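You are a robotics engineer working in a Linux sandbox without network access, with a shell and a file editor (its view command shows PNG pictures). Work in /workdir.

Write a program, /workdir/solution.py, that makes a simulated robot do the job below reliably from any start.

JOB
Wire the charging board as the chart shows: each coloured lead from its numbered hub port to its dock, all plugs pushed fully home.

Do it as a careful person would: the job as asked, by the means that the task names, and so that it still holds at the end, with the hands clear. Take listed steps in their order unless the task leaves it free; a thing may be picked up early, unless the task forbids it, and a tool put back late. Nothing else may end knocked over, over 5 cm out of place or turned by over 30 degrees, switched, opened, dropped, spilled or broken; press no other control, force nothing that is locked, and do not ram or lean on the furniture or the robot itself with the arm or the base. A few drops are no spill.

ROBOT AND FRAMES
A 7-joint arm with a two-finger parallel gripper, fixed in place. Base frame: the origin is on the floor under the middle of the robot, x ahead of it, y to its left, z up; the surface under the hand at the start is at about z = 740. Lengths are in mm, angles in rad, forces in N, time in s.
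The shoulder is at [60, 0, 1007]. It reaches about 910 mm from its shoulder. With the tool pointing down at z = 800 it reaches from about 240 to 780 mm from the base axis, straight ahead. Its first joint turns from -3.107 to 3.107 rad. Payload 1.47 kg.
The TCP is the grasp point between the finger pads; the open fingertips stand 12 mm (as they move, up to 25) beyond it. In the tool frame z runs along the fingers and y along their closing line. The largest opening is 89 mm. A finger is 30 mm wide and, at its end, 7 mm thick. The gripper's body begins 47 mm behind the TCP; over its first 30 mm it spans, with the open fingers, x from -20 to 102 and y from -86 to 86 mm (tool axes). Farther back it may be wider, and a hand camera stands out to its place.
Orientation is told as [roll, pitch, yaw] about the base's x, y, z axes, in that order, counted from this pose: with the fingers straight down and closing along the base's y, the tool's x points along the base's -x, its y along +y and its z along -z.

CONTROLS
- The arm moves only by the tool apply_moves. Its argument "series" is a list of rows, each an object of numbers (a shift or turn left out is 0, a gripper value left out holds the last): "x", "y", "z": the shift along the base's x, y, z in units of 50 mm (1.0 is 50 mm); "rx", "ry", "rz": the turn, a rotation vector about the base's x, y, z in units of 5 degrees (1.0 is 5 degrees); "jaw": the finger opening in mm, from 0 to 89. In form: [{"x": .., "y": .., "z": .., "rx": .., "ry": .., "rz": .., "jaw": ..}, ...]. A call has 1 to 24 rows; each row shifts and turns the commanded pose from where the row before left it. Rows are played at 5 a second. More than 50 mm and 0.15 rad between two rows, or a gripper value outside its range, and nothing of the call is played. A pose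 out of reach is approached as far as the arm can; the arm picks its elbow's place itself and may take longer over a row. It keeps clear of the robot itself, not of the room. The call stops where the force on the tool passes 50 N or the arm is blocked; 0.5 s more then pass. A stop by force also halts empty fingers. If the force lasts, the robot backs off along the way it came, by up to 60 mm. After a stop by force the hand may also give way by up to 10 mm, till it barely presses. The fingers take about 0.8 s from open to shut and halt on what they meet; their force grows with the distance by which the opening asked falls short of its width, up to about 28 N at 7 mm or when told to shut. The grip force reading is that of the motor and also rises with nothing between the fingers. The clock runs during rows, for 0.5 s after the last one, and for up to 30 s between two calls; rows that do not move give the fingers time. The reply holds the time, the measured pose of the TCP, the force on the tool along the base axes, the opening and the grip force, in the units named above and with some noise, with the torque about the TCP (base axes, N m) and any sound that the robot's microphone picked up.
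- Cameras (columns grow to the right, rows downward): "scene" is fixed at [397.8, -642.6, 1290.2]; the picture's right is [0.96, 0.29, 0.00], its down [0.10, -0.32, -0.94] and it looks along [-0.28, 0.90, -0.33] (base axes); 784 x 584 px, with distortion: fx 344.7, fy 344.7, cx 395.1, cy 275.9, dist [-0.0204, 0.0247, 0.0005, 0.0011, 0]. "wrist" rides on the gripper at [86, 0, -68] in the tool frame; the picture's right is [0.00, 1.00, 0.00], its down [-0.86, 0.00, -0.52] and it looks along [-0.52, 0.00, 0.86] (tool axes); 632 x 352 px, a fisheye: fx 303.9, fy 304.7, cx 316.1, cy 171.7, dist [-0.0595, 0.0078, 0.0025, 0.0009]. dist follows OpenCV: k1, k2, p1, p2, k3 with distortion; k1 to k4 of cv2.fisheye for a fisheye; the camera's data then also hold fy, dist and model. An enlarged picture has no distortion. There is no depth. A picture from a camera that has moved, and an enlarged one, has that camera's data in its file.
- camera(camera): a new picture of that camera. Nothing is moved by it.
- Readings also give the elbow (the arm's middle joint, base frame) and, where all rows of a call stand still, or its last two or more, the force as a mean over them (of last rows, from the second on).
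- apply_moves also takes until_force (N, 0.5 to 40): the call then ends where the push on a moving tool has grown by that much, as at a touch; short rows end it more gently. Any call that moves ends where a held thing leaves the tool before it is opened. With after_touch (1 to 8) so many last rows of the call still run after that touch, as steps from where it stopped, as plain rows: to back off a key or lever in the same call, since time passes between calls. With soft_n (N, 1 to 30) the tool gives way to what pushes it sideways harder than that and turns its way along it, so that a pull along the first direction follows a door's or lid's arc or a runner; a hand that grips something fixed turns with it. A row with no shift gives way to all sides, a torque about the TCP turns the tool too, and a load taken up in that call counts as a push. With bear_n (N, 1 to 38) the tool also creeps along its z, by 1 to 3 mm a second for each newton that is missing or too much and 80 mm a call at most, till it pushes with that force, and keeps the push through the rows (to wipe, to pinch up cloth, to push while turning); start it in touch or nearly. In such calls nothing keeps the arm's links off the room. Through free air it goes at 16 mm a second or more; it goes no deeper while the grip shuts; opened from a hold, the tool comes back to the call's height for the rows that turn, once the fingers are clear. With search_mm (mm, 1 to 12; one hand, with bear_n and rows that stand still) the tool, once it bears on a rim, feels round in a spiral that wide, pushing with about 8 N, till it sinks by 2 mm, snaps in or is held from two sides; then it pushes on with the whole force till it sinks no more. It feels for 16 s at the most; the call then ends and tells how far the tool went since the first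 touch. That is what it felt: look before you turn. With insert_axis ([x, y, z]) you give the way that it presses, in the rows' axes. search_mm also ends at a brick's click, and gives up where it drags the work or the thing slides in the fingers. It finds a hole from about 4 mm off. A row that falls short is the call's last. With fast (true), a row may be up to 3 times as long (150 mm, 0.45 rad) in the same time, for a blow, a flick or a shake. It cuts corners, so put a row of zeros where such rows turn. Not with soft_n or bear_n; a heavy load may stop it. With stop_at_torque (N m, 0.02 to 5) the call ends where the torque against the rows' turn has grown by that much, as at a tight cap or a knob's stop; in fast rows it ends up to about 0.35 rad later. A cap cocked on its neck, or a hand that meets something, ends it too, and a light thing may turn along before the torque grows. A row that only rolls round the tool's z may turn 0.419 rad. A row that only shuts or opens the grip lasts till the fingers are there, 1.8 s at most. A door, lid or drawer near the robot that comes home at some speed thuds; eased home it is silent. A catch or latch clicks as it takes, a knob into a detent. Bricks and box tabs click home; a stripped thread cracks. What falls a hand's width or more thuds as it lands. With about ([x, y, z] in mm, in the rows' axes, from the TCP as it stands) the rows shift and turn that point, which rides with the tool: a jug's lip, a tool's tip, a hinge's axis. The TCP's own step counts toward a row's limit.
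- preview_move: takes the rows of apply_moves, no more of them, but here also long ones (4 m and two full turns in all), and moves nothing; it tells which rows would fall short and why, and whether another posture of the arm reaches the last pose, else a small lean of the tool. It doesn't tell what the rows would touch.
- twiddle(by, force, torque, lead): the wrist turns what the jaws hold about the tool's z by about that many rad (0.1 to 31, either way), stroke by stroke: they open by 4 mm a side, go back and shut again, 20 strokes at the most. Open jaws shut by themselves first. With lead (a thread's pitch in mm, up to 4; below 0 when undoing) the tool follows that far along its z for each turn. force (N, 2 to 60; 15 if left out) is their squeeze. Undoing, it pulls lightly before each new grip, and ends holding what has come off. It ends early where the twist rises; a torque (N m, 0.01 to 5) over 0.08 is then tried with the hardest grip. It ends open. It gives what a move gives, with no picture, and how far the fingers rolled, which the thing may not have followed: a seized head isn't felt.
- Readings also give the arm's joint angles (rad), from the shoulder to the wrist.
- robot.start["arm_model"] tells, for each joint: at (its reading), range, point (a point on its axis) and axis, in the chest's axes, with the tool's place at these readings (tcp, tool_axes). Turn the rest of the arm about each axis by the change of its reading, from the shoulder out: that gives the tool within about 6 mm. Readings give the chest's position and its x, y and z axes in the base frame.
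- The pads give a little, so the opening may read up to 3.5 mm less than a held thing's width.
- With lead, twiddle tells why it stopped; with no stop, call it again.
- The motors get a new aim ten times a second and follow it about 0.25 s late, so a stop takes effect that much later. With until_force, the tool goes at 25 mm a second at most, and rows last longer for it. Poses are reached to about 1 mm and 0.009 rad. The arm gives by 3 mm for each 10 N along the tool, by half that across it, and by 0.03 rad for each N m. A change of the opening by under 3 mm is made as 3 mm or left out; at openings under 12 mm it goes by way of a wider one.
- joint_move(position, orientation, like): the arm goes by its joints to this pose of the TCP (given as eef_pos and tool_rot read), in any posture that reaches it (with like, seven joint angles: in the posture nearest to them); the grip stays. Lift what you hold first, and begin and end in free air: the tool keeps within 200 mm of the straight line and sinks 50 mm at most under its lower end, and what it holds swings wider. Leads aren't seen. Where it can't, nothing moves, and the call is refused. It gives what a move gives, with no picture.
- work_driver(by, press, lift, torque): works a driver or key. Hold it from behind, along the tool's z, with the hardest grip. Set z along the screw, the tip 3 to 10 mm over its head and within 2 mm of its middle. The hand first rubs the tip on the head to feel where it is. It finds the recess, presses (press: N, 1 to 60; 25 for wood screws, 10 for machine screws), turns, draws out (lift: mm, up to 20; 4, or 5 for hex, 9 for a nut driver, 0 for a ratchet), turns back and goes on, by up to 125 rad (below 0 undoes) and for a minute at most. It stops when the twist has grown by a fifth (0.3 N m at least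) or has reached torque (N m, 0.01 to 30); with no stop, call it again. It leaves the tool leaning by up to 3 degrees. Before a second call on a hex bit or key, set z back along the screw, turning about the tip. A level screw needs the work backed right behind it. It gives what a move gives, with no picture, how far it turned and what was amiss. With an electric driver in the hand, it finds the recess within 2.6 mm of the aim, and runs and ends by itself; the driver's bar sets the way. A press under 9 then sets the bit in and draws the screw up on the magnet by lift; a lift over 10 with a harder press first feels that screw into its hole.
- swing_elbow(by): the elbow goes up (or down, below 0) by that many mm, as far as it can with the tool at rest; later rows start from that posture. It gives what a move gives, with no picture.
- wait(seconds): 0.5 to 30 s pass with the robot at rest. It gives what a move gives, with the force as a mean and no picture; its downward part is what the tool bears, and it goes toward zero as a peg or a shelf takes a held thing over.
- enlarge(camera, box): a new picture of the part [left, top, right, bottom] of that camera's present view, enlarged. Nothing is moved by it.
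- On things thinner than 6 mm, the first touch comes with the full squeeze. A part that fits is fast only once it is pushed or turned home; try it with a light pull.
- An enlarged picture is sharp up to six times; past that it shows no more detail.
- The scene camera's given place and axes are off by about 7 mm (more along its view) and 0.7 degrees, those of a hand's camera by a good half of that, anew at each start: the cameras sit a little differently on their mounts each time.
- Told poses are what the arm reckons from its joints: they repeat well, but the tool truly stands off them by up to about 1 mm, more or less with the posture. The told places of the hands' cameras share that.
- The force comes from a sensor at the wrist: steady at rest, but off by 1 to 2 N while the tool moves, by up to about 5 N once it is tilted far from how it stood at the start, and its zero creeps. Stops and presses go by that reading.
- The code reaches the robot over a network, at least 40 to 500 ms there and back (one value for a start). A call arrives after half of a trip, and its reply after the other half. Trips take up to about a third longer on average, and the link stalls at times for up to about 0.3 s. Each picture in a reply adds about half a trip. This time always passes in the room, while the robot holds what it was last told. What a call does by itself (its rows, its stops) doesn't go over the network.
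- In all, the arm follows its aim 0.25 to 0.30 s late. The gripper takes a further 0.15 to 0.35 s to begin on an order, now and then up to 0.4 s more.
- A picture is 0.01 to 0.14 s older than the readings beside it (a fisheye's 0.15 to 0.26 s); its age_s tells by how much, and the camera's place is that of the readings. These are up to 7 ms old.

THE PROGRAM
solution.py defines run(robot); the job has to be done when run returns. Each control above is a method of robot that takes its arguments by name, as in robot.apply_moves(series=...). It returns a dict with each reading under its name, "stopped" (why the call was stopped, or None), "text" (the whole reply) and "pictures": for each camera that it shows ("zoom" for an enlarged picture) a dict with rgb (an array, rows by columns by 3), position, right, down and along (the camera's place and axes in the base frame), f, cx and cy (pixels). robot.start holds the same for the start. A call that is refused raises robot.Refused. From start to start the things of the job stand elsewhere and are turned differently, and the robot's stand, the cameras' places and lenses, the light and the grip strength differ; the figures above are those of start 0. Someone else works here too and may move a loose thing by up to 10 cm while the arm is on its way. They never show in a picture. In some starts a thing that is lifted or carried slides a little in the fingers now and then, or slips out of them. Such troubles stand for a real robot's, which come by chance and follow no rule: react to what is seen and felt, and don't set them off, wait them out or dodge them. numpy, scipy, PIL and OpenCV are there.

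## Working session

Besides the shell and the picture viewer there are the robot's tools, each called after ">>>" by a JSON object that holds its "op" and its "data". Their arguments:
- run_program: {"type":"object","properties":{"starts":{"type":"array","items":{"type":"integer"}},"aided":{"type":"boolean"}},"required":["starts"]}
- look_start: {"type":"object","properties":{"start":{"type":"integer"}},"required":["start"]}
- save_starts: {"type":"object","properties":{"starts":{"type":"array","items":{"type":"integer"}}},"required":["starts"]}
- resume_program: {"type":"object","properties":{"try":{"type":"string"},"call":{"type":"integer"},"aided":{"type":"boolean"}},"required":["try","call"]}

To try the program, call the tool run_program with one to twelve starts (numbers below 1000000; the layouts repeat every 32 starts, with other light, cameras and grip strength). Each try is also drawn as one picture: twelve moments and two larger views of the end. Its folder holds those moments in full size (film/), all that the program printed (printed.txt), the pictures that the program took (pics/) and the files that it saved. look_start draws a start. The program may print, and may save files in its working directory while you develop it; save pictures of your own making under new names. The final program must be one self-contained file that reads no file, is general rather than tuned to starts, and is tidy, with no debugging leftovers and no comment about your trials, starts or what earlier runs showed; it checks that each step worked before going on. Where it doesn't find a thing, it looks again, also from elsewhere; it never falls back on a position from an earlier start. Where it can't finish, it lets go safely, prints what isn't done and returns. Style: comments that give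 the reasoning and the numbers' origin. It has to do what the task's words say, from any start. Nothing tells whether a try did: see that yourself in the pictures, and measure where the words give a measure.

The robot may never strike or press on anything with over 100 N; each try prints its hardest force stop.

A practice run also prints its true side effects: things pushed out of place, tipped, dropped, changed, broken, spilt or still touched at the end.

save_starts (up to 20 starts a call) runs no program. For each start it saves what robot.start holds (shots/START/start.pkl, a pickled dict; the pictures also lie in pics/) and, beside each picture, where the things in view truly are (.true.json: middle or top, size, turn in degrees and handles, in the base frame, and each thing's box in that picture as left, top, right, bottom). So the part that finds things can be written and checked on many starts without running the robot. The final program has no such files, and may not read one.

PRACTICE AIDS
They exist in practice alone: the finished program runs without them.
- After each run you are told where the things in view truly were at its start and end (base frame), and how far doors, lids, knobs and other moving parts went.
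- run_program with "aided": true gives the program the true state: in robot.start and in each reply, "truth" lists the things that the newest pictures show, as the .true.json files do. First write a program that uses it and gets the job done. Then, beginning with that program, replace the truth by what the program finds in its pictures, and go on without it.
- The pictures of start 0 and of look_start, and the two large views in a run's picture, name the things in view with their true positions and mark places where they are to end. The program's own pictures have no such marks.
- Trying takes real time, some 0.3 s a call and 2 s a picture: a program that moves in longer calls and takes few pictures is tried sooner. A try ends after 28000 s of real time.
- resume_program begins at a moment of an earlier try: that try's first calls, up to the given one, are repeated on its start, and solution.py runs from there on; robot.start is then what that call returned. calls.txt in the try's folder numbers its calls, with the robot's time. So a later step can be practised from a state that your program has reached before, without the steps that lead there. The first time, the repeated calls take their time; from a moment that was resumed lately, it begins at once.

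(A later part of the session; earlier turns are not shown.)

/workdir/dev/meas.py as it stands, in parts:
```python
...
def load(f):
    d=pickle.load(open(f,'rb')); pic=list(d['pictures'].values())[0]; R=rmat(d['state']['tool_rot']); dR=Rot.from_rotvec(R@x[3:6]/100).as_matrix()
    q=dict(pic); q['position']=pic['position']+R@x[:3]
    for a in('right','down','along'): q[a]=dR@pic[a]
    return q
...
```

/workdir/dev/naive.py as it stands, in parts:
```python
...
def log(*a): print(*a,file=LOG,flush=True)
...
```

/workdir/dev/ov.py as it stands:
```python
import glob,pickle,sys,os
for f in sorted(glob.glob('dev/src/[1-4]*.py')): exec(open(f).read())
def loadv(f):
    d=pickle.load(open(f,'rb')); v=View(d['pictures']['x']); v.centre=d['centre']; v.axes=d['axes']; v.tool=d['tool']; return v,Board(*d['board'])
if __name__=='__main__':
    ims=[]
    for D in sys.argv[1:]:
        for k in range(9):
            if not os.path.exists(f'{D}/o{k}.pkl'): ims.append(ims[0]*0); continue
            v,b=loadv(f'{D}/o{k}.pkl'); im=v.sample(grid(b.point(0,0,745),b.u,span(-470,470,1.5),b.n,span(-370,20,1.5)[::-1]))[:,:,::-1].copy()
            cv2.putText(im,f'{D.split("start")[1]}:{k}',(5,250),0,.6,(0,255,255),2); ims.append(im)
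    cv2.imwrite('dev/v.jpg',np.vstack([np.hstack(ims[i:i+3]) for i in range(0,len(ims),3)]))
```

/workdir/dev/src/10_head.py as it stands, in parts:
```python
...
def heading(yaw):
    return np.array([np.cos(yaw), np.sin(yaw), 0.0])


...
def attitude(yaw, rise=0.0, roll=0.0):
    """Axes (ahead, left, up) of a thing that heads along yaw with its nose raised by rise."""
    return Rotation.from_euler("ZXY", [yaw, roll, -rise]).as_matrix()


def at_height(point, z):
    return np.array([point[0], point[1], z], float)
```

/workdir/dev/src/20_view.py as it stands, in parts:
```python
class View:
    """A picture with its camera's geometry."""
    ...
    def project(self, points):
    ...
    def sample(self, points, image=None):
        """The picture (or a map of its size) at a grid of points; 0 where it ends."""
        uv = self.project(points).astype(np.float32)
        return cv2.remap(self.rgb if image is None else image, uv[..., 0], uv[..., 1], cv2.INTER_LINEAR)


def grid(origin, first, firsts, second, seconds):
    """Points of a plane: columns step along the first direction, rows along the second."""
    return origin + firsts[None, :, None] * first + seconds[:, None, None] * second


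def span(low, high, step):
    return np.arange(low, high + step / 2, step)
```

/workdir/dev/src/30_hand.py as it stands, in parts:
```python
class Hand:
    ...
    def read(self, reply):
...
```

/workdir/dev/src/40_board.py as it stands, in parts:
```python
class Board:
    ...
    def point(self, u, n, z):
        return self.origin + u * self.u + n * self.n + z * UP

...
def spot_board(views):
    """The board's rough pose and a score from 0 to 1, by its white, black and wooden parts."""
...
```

View /workdir/dev/v2.jpg

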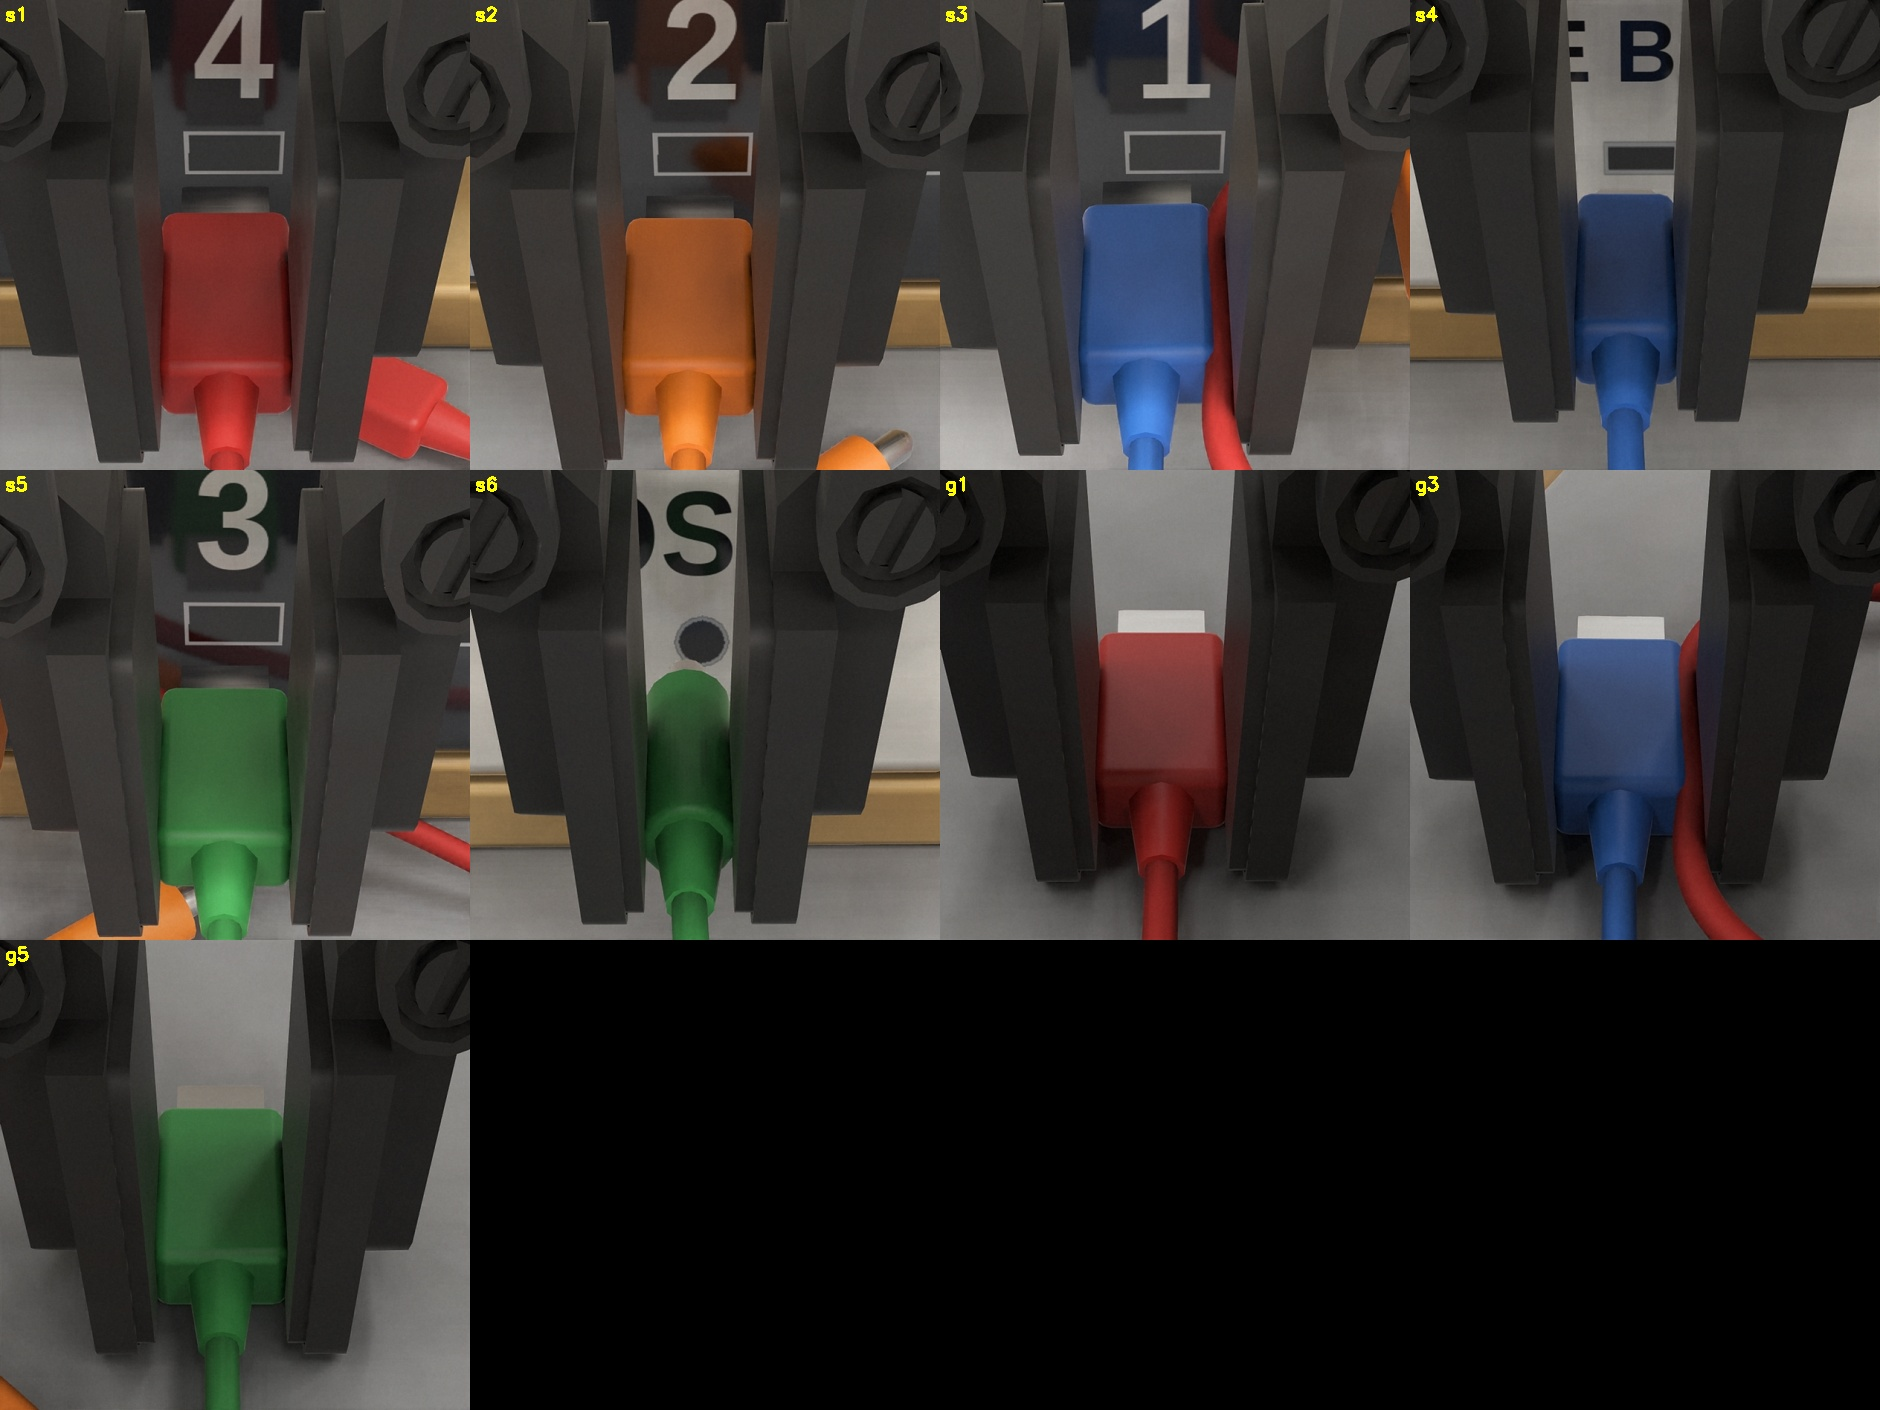

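View /workdir/dev/v.jpg

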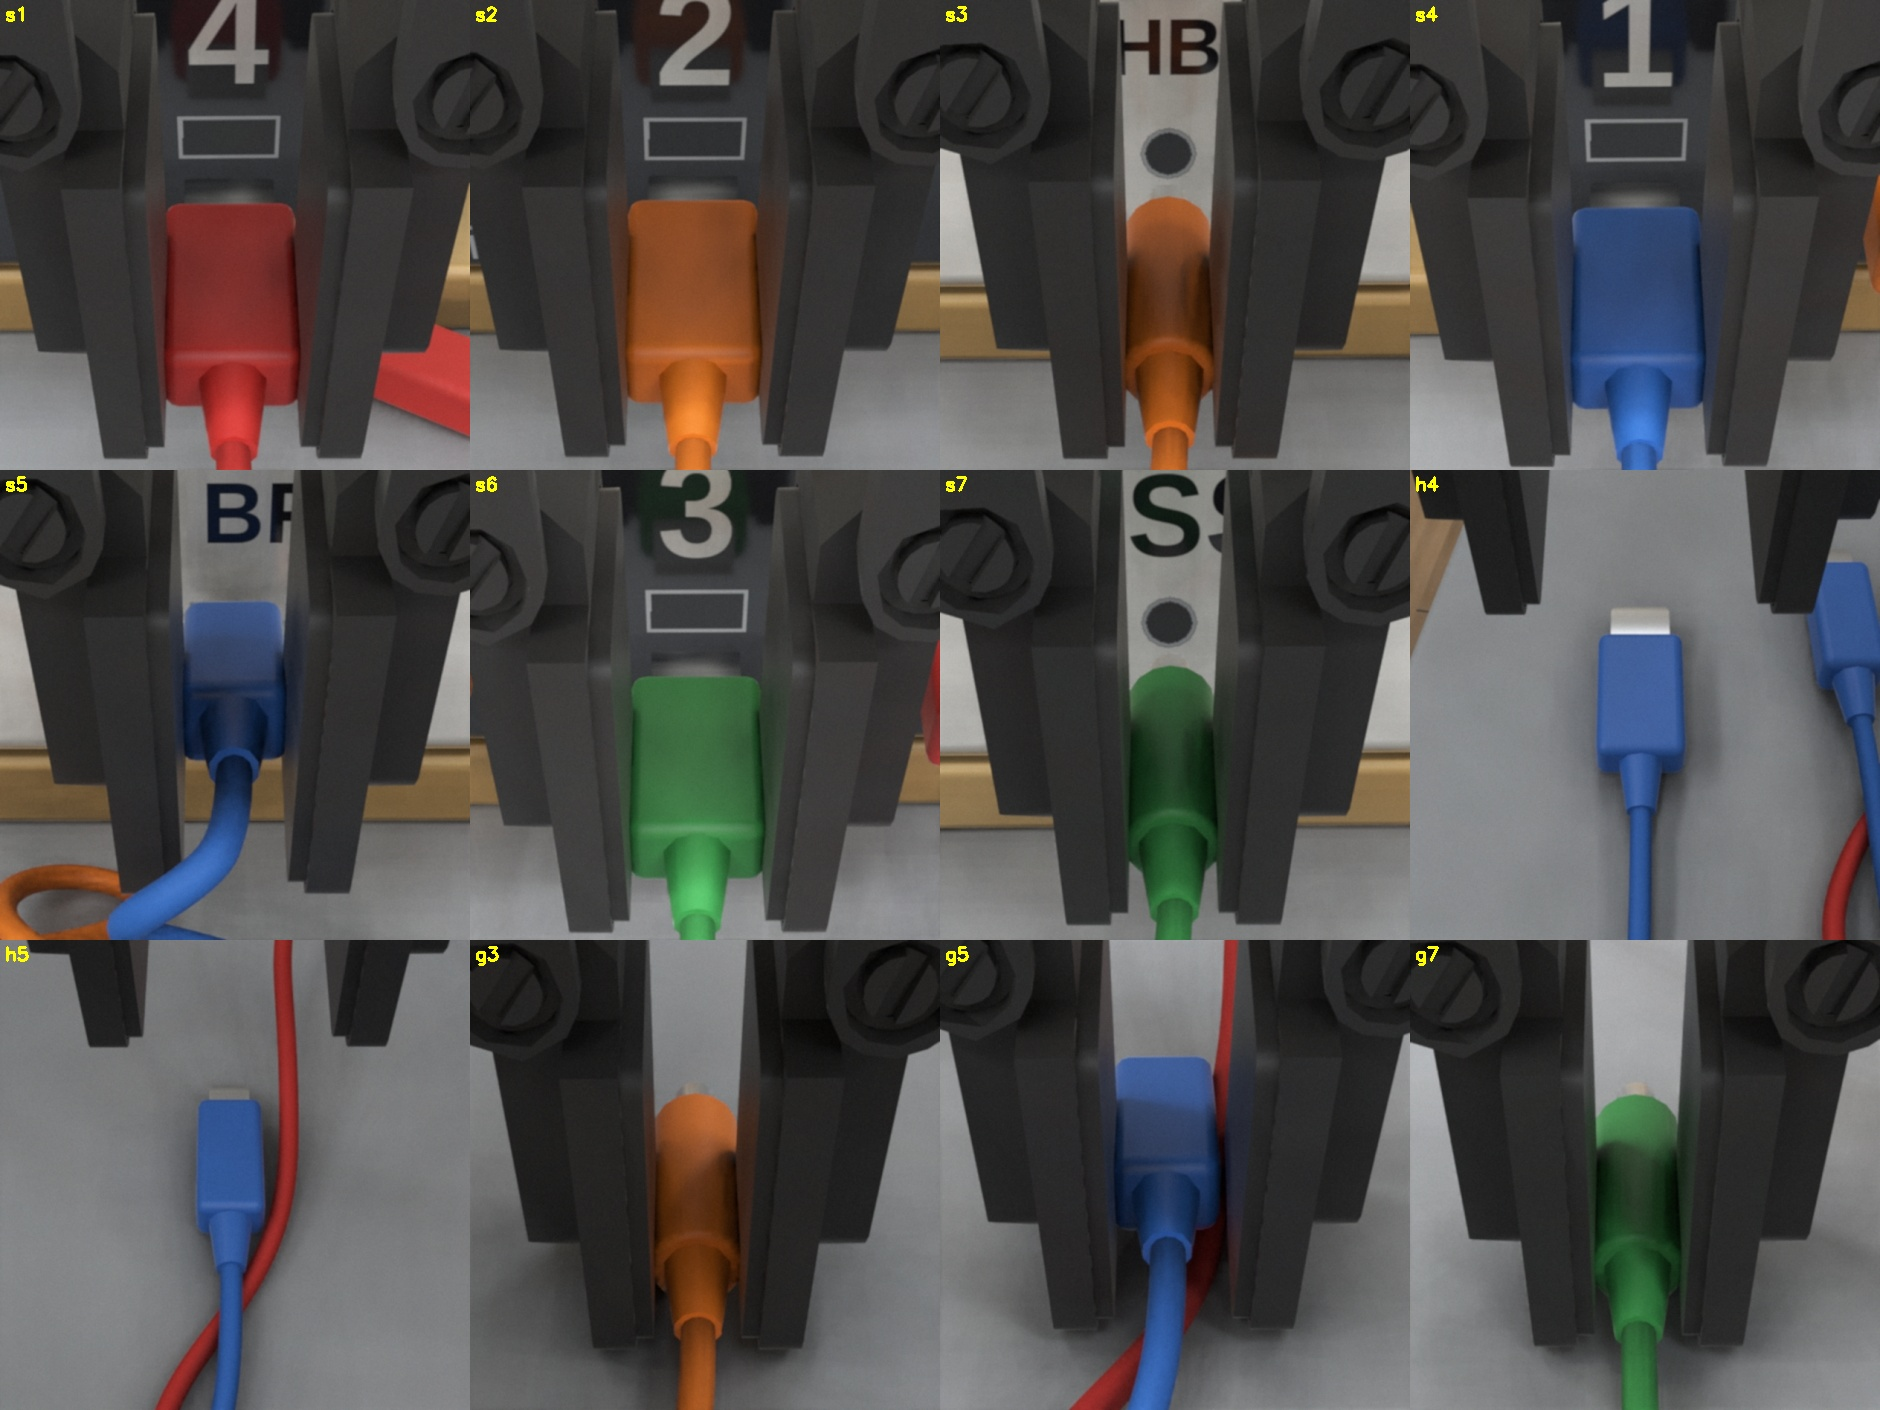

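```bash
cd /workdir && cat > dev/t_hue.py <<'E'
import glob,pickle,numpy as np,cv2
rows=[]
for s in range(32):
    d=pickle.load(open(f'shots/{s}/start.pkl','rb')); rgb=d['pictures']['wrist']['rgb'].astype(np.float32)
    hsv=cv2.cvtColor(rgb/255,cv2.COLOR_RGB2HSV)
    g=(hsv[...,1]<.25)&(hsv[...,2]>.35)&(hsv[...,2]<.9); w=np.median(rgb[g],0)
    hsv=cv2.cvtColor(rgb/w*w.mean()/255,cv2.COLOR_RGB2HSV)
    H=np.histogram2d(((hsv[...,0]+30)%360)[hsv[...,2]>.15],hsv[...,1][hsv[...,2]>.15],bins=[180,50],range=[[0,360],[0,1]])[0]
    rows.append(H); print(s,w.round(),end=' | ')
H=sum(rows); 
Z=0
for f in glob.glob('runs/013*/[hgs]?.pkl'):
    rgb=list(pickle.load(open(f,'rb'))['pictures'].values())[0]['rgb'].astype(np.float32)
    o=list(pickle.load(open(f[:-6]+'o0.pkl','rb'))['pictures'].values())[0]['rgb'].astype(np.float32); hsv=cv2.cvtColor(o/255,cv2.COLOR_RGB2HSV)
    w=np.median(o[(hsv[...,1]<.25)&(hsv[...,2]>.35)&(hsv[...,2]<.9)],0)
    hsv=cv2.cvtColor(rgb/w*w.mean()/255,cv2.COLOR_RGB2HSV)
    Z=Z+np.histogram2d(((hsv[...,0]+30)%360)[hsv[...,2]>.15],hsv[...,1][hsv[...,2]>.15],bins=[180,50],range=[[0,360],[0,1]])[0]
im=np.vstack([np.clip(np.log1p(X.T[::-1])*22,0,255) for X in (H,Z)]).astype(np.uint8)
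im=cv2.applyColorMap(cv2.resize(im,None,fx=8,fy=6,interpolation=0),cv2.COLORMAP_INFERNO)
for h in range(-30,330,10): cv2.line(im,((h+30)*4,0),((h+30)*4,8),(255,255,255)); cv2.putText(im,str(h),((h+30)*4,20),0,.35,(255,255,255))
cv2.imwrite('dev/v.jpg',im)
E
python3 dev/t_hue.py
```

```text
0 [138. 140. 142.] | 1 [164. 162. 166.] | 2 [152. 136. 129.] | 3 [164. 165. 168.] | 4 [157. 159. 162.] | 5 [156. 158. 155.] | 6 [161. 157. 152.] | 7 [136. 131. 127.] | 8 [169. 168. 169.] | 9 [134. 130. 124.] | 10 [141. 143. 138.] | 11 [163. 170. 171.] | 12 [143. 146. 146.] | 13 [140. 139. 137.] | 14 [148. 147. 145.] | 15 [171. 169. 162.] | 16 [177. 172. 177.] | 17 [106. 106. 105.] | 18 [136. 129. 124.] | 19 [149. 156. 157.] | 20 [148. 142. 138.] | 21 [145. 147. 152.] | 22 [153. 156. 159.] | 23 [159. 163. 173.] | 24 [158. 157. 156.] | 25 [160. 161. 159.] | 26 [135. 139. 138.] | 27 [153. 145. 139.] | 28 [124. 126. 125.] | 29 [146. 149. 151.] | 30 [148. 156. 159.] | 31 [148. 146. 144.] | 
```

View /workdir/dev/v.jpg

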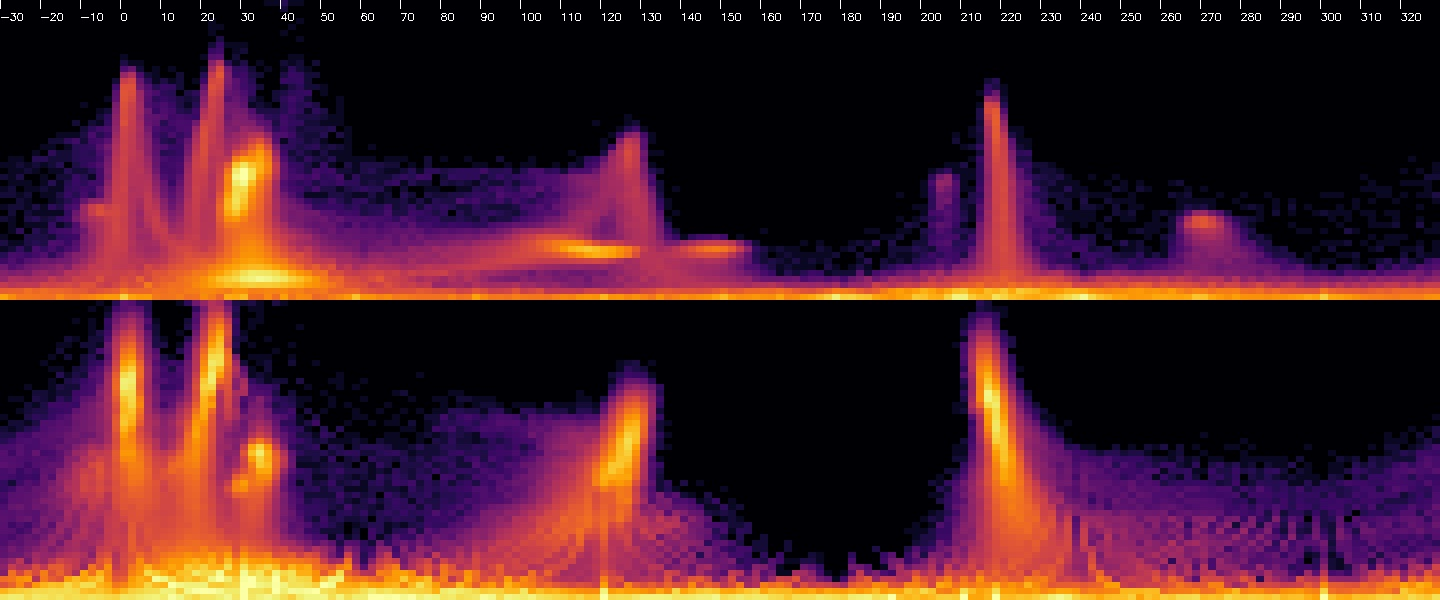

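```bash
cd /workdir && cat > dev/t_fit.py <<'E'
import sys,re,itertools; sys.path.insert(0,'dev')
from ov import *
np.set_printoptions(precision=2,suppress=True,linewidth=200)
COL=['red','orange','green','blue']
def white_of(rgb):
    h,s,v=cv2.split(cv2.cvtColor(rgb.astype(np.float32)/255,cv2.COLOR_RGB2HSV)); w=np.median(rgb[(s<.25)&(v>.35)&(v<.9)],0); return w/w.mean()
def labels(rgb,white):
    h,s,v=cv2.split(cv2.cvtColor(cv2.GaussianBlur((rgb/white/255).astype(np.float32),(0,0),0.7),cv2.COLOR_RGB2HSV))
    h=(h+60)%360-60
    L=np.select([(abs(h)<11)&(s>.38),(h>=11)&(h<19+13*s)&(s>.42),(abs(h-120)<22)&(s>.28),(abs(h-219)<14)&(s>.34)],[1,2,3,4])*(v>.12)
    return L.astype(np.uint8)
D26=np.array([d for d in itertools.product((-1,0,1),repeat=3) if any(d)],float); D26/=np.linalg.norm(D26,axis=1)[:,None]
C8=np.array(list(itertools.product((-1,1),repeat=3)),float)
def cone(x0,r0,x1,r1):
    a=np.linspace(0,2*np.pi,16,endpoint=False)
    return np.array([[x,r*np.cos(t),r*np.sin(t)] for x,r in((x0,r0),(x1,r1)) for t in a])
def parts(w,h,L=26,r=1.3,r0=4,r1=2.9,RL=12):
    body=cone(0,w/2,-L,w/2) if w==h else ((C8*(np.array([L,w,h])/2-r))[:,None]+r*D26).reshape(-1,3)-[L/2,0,0]
    return body,cone(-L,r0,-L-RL,r1),cone(-L-RL,2.2,-L-RL-12,2.2)
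def outline(L,c):
    own=(L==c).astype(np.uint8); other=cv2.dilate(((L!=c)&(L>0)).astype(np.uint8),np.ones((5,5),np.uint8)); other[[0,-1]]=1; other[:,[0,-1]]=1
    e=(own>cv2.erode(own,np.ones((3,3),np.uint8)))&(other==0)
    return np.argwhere(e)[:,::-1].astype(float)
def sd(px,uv):
    H=cv2.convexHull(uv.astype(np.float32),returnPoints=False)[:,0]; a=uv[H]; e=np.roll(a,-1,0)-a; n=e[:,::-1]*[1,-1]/(np.hypot(*e.T)[:,None]+1e-9)
    return (px@n.T-(a*n).sum(1)).max(1)
def dist(v,px,P,pos,R):
    k=np.linalg.norm(pos-v.centre)/v.picture['f']
    return np.array([(sd(px,v.project(pos+p@R.T))+.5)*k for p in P])
def draw(v,px,P,pos,R):
    im=v.rgb[:,:,::-1].copy()
    for p in px.astype(int): im[p[1],p[0]]=(0,255,255)
    for p in P: cv2.polylines(im,[cv2.convexHull((v.project(pos+p@R.T)*8).astype(np.int32))],True,(255,255,255),1,cv2.LINE_AA,3)
    return cv2.resize(im[::-1,::-1],(470,470),interpolation=cv2.INTER_AREA)
if __name__=='__main__':
  ims=[]
  for D in sorted(glob.glob('runs/013*')):
    white=white_of(loadv(D+'/o0.pkl')[0].rgb); k=0; txt=open(D+'/log.txt').read().split('== ')[1:]
    for t in txt:
        if 'touch' not in t: continue
        k+=1; col,end=t.split()[:2]; end=int(end)
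        m=re.findall(r'\[(\d+) \[(.*?)\] yaw (\S+)',t.splitlines()[0])[end]; w=int(m[0]); h=12 if w==12 else 10
        v,b=loadv(f'{D}/h{k}.pkl'); c=b.point(*map(float,m[1].split())); yaw=b.yaw+np.radians(float(m[2])); tip={17:9,13:6,12:10}[w]
        px=outline(labels(v.rgb,white),COL.index(col)+1); pos=at_height(c+heading(yaw)*(19-tip/2),740+h/2)
        d=dist(v,px,parts(w,h),pos,attitude(yaw)); px=px[(abs(d.min(0))<3.5)&(d.argmin(0)<2)]
        un=lambda x:(parts(x[3],x[3] if w==12 else h,*x[4:]),pos+[x[0],x[1],0],attitude(yaw+x[2]/30))
        f=least_squares(lambda x:dist(v,px,*un(x)).min(0),[0,0,0,w,26,1.3,4,2.9,12],loss='cauchy',f_scale=.15)
        print(D[-7:],col[:3],w,f.x,np.median(abs(f.fun)).round(2)); ims.append(draw(v,px,*un(f.x)))
  cv2.imwrite('dev/v.jpg',np.vstack([np.hstack(ims[i:i+4]) for i in (0,4)]))
E
python3 dev/t_fit.py | sort -k3,3
```

```text
_start0 gre 12 [-1.14 -0.36  0.28 11.3  27.5   4.97  4.12  2.67 10.6 ] 0.05
_start0 ora 12 [ 0.21 -0.07  0.06 11.58 27.47  3.52  4.24  2.75 10.61] 0.05
_start5 gre 12 [-0.53  0.22 -0.01 11.31 27.52  1.24  4.11  1.85 15.57] 0.05
start11 gre 12 [    -0.35      0.06     -0.23     11.27     26.98 -19592.12      4.11      2.66     10.61] 0.05
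start13 gre 12 [-0.95  2.58 -0.26 11.3  27.47 -2.13  4.09  2.68 10.62] 0.05
_start0 blu 13 [-0.46 -0.2   0.18 12.97 27.56  1.81  4.16  2.75  9.88] 0.05
_start5 blu 13 [-0.51 -0.36  0.18 12.82 28.29  0.11 -0.   10.03 10.55] 0.13
start11 blu 13 [ 0.46 -0.29 -0.07 12.92 27.47  1.78  4.08  2.72 10.02] 0.04
start13 blu 13 [-0.77  1.49 -0.27 12.94 27.7   1.74  4.11 -2.7  10.33] 0.04
_start0 blu 17 [-0.87 -0.28  0.13 16.93 27.65  1.75  4.25  2.73 10.13] 0.04
_start0 gre 17 [-0.44  0.85  0.19 16.82 27.8   1.88  4.13  2.63 10.13] 0.05
_start0 ora 17 [ 0.45  0.61  0.1  17.11 28.33  2.03  4.31  0.17 26.16] 0.04
_start0 red 17 [-0.79 -0.1   0.14 17.   28.19  1.99  4.24  2.7   9.91] 0.04
_start5 blu 17 [-0.48 -0.34 -0.02 16.92 27.85  1.78  4.18  2.69 10.14] 0.05
_start5 gre 17 [ 0.81  0.76  0.1  16.85 27.83  1.84  4.13  2.66 10.16] 0.04
_start5 ora 17 [ 0.81  0.31  0.16 17.08 28.12  1.96  4.2   2.73 10.02] 0.04
_start5 red 17 [ 0.71 -0.42  0.18 16.93 28.    1.9   4.24  2.69 10.15] 0.04
start11 blu 17 [-0.54 -0.43 -0.13 16.87 27.62  1.75  4.06  2.67 10.23] 0.05
start11 gre 17 [-0.57  0.11 -0.13 16.76 27.57  1.73  4.07  2.65 10.22] 0.04
start11 ora 17 [ 0.16 -1.59 -0.16 16.97 28.03  1.9   4.27  2.73 10.07] 0.05
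start11 red 17 [ 0.33 -0.59 -0.06 16.95 27.65  1.87  4.22  2.73  9.97] 0.04
start13 blu 17 [-0.74 -1.95 -0.3  16.74 27.66  1.63  4.13  2.7  10.14] 0.05
start13 gre 17 [-0.06  2.49  0.01 16.8  27.7   1.76  4.07  2.66 10.22] 0.04
start13 ora 17 [ 0.56  1.52  0.04 17.09 28.18  1.98  4.28  2.76 10.06] 0.05
start13 red 17 [-1.32 -0.79  0.08 16.98 27.89  1.79  4.27  2.71 10.23] 0.05
```

View /workdir/dev/v.jpg

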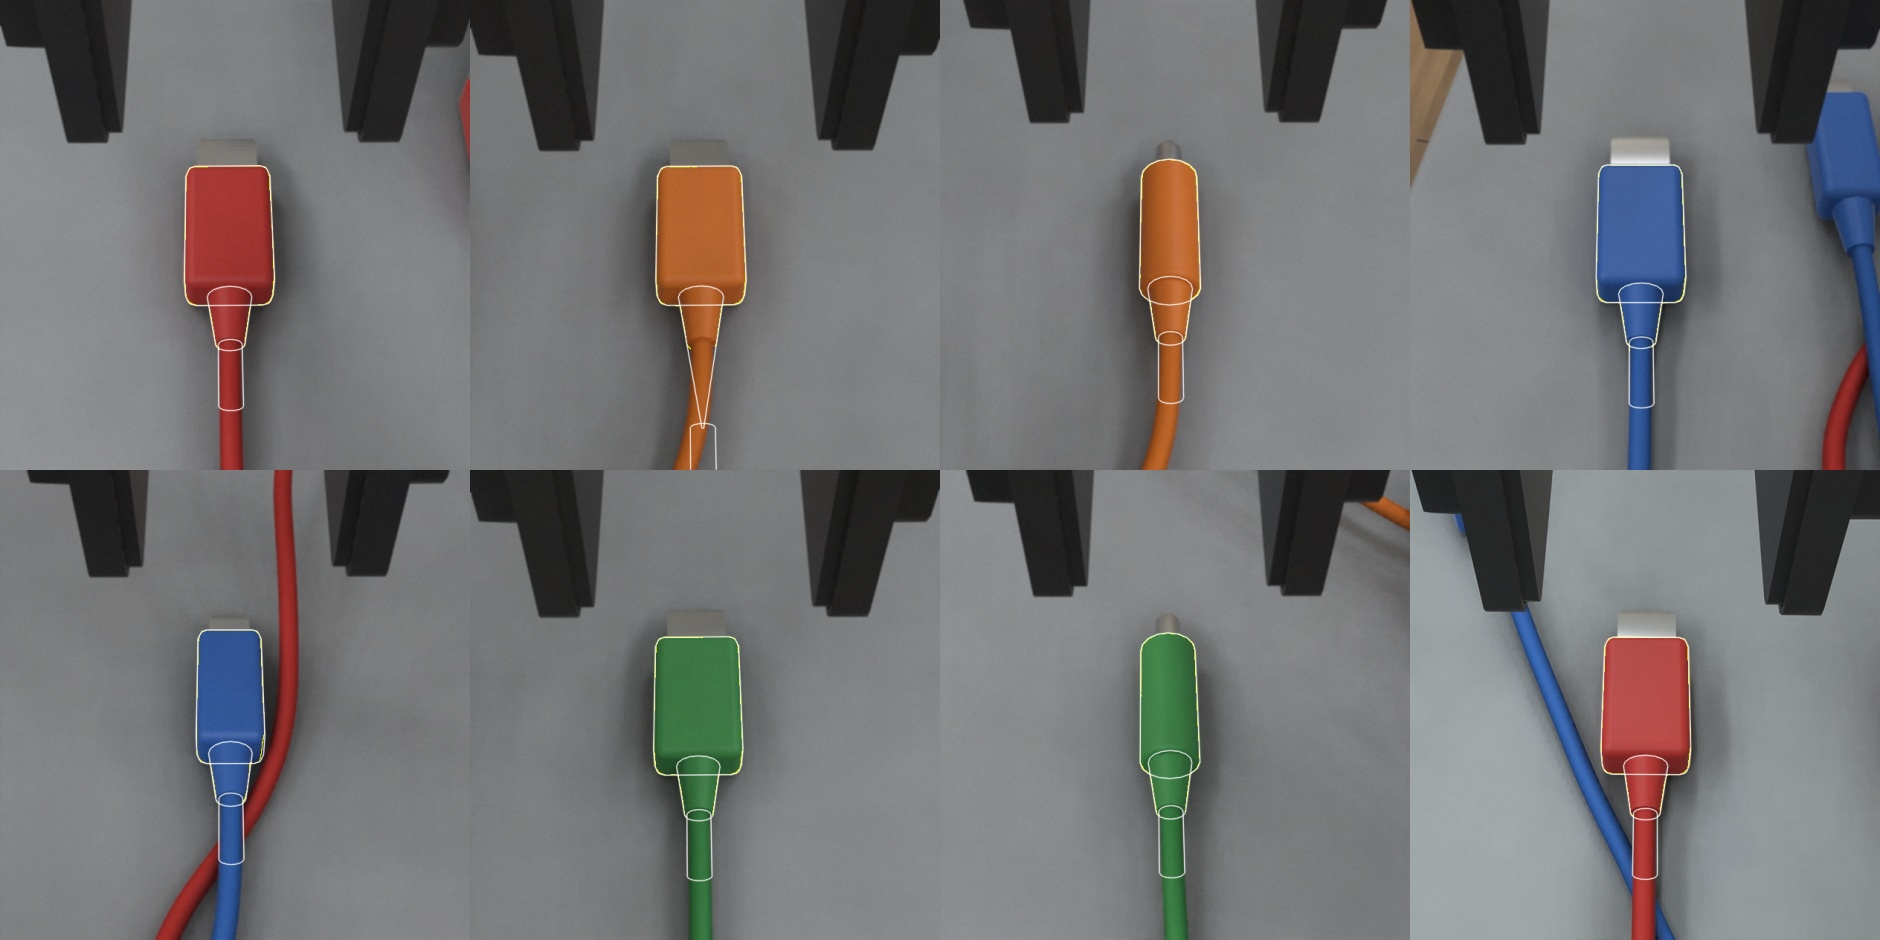

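```bash
cd /workdir && cat > dev/t_tab.py <<'E'
import sys,json; sys.path.insert(0,'dev')
from ov import *
ims=[]
for s in (1,3,6,8,14,17,22,27):
    d=pickle.load(open(f'shots/{s}/start.pkl','rb')); vs=[View(p) for p in d['pictures'].values()]
    sc,b=spot_board(vs); v=View(d['pictures']['wrist'])
    G=grid(b.point(0,0,740),b.u,span(-900,900,2),b.n,span(-450,150,2)[::-1]); im=v.sample(G); im2=View(d['pictures']['scene']).sample(G)
    im=np.where(im.max(-1,keepdims=True)>45,im,im2)[:,:,::-1].copy()
    for u in range(-800,801,200): cv2.line(im,((u+900)//2,0),((u+900)//2,300),(0,255,255),1)
    cv2.line(im,(0,215),(900,215),(0,255,255),1); ims.append(im)
cv2.imwrite('dev/v.jpg',np.vstack([np.hstack(ims[i:i+2]) for i in range(0,8,2)]))
E
python3 dev/t_tab.py
```

```text
(no output)
```

View /workdir/dev/v.jpg

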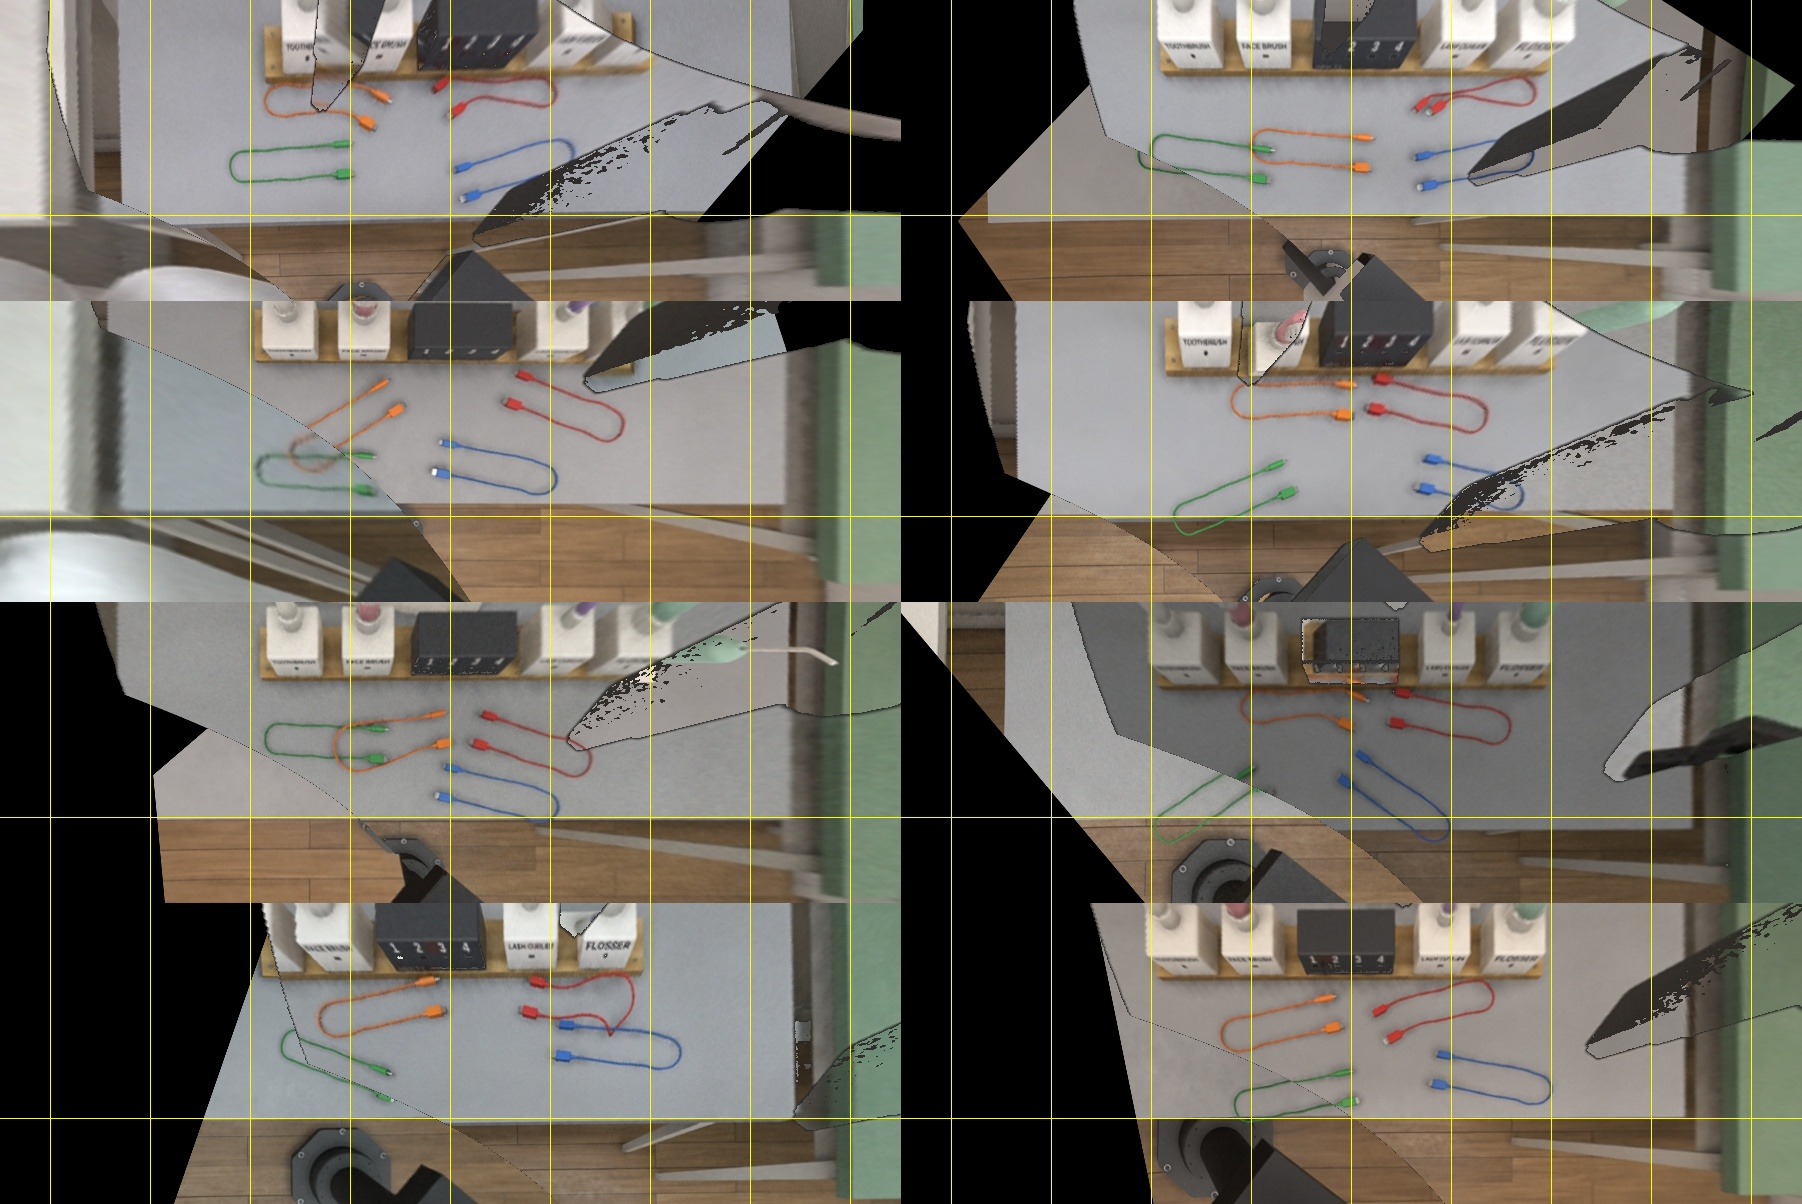

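```bash
cd /workdir && python3 - <<'E'
import glob,re
for D in sorted(glob.glob('runs/013*')):
    for t in open(D+'/log.txt').read().split('== ')[1:]:
        L=[l for l in t.splitlines() if l.startswith('    ')]
        if not L: continue
        out=[]
        for l in L:
            d,f=[list(map(float,x.split())) for x in re.findall(r'\[(.*?)\]',l)]
            out.append(f"{d[1]:.1f}/{-f[1]:.0f}"+('*' if 'snap' in l else ''))
        print(D[-2:],t[:8].split('[')[0],' '.join(out),'| end d',d[0],d[2],'f',f[0],f[2])
E
```

```text
t0 red 0  0.6/1 0.9/5 2.6/7 3.2/10 3.8/10 4.5/13 7.2/12 9.5/10* 9.7/15* 9.7/20* | end d -1.0 0.7 f -0.1 3.2
t0 orange 0 1.5/1 2.0/4 2.7/7 3.8/9 5.3/10 5.4/15 5.5/16 9.2/12* 9.4/18* | end d 0.1 0.7 f 0.6 1.1
t0 orange 1 1.9/1 2.1/4 2.6/7 4.2/8 4.6/11 5.2/13 5.9/15 6.1/17 9.4/15* | end d 0.4 1.0 f 0.9 -1.2
t0 blue 0  1.2/-0 1.4/5 2.1/7 3.1/9 3.8/12 5.0/13 5.1/17 5.5/20 9.1/16* | end d 0.5 0.8 f -0.5 -1.5
t0 blue 1  -4.9/1 -4.9/4 -4.9/10 -4.7/14 | end d -0.2 0.1 f 1.7 3.1
t0 green 0  1.2/0 1.8/3 2.6/6 3.6/8 4.6/12 5.2/13 8.4/9* 9.5/13* 9.6/18* | end d 0.4 0.4 f -0.3 1.4
t0 green 1  2.6/-0 2.8/4 3.2/6 5.0/8 5.4/10 5.9/12 8.9/11* 10.3/12* 10.3/15* | end d 0.4 0.7 f -1.8 0.7
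11 red 0  0.9/-0 1.3/3 2.9/5 3.6/9 5.4/11 5.8/14 8.3/9 10.1/12* 10.2/16* | end d -1.1 0.7 f -1.3 1.3
11 orange 0 1.9/0 2.3/4 3.0/6 4.2/9 5.3/11 8.3/9* 9.3/10* 9.4/16* | end d -0.1 0.5 f -0.1 1.4
11 blue 0  -0.2/0 0.1/3 1.5/5 2.8/8 3.4/10 4.6/13 8.1/8* 8.8/14* 8.6/18* | end d -1.6 -0.2 f -0.1 2.1
11 blue 1  0.4/-0 0.9/4 1.6/7 2.1/10 2.7/12 3.7/15 7.2/11* 7.3/16* | end d -0.8 0.6 f 0.3 0.8
11 green 0  1.5/1 1.6/3 3.0/7 3.7/10 4.9/12 5.0/14 8.5/12 10.0/13* 10.4/19* | end d -0.4 0.6 f 0.1 1.6
11 green 1  3.5/0 6.6/0 8.3/0 10.4/0 12.7/2 13.4/6 13.5/9 13.9/15 14.0/17 14.2/21 | end d 0.9 1.4 f -2.8 2.1
13 red 0  -1.8/1 -1.6/4 -1.6/8 -1.3/13 | end d 0.1 0.6 f -0.3 3.3
13 orange 0 0.2/-0 0.7/4 2.3/6 2.7/7 3.8/9 4.7/11 4.8/15 7.3/13 9.6/14* 9.7/19* | end d 1.8 1.0 f 0.7 2.4
13 blue 0  -0.7/1 -0.0/3 0.1/8 0.2/11 0.3/15 | end d -0.3 -0.2 f -0.2 2.7
13 blue 1  -0.1/1 0.0/4 0.1/8 0.4/13 | end d 0.1 -0.4 f 2.2 2.4
13 green 0  0.3/1 0.4/5 0.5/9 0.7/12 0.7/16 | end d 0.1 0.5 f 0.9 3.6
13 green 1  0.3/1 0.3/4 1.2/7 2.6/9 3.5/11 4.2/15 6.9/13 8.4/14* 8.6/19* | end d 1.7 -0.3 f -2.4 1.0
t5 red 0  1.1/1 1.4/4 2.6/6 3.4/9 4.3/12 5.5/14 5.7/18 8.0/15 10.2/15* 10.3/21* | end d 0.0 0.5 f -0.4 2.1
t5 orange 0 2.1/-1 2.2/4 3.2/5 4.2/7 5.0/9 7.1/9 9.3/8* 9.5/12* 9.5/18* | end d 0.6 0.8 f 1.9 2.9
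t5 blue 0  0.0/1 0.4/4 0.5/9 0.6/12 | end d 0.3 0.9 f 2.2 3.4
t5 blue 1  0.3/-1 0.3/1 0.2/4 0.4/8 1.0/14 | end d -4.0 0.1 f 1.6 2.8
t5 green 0  0.5/-0 0.8/4 2.6/4 3.1/6 4.6/8 5.4/10 8.2/9* 9.5/10* 9.5/13* 9.5/17* | end d 0.3 0.7 f 1.0 1.5
t5 green 1  4.2/0 6.8/-0 8.5/0 10.8/-0 13.4/0 15.4/-0 | end d -1.5 2.1 f -0.0 0.0
```

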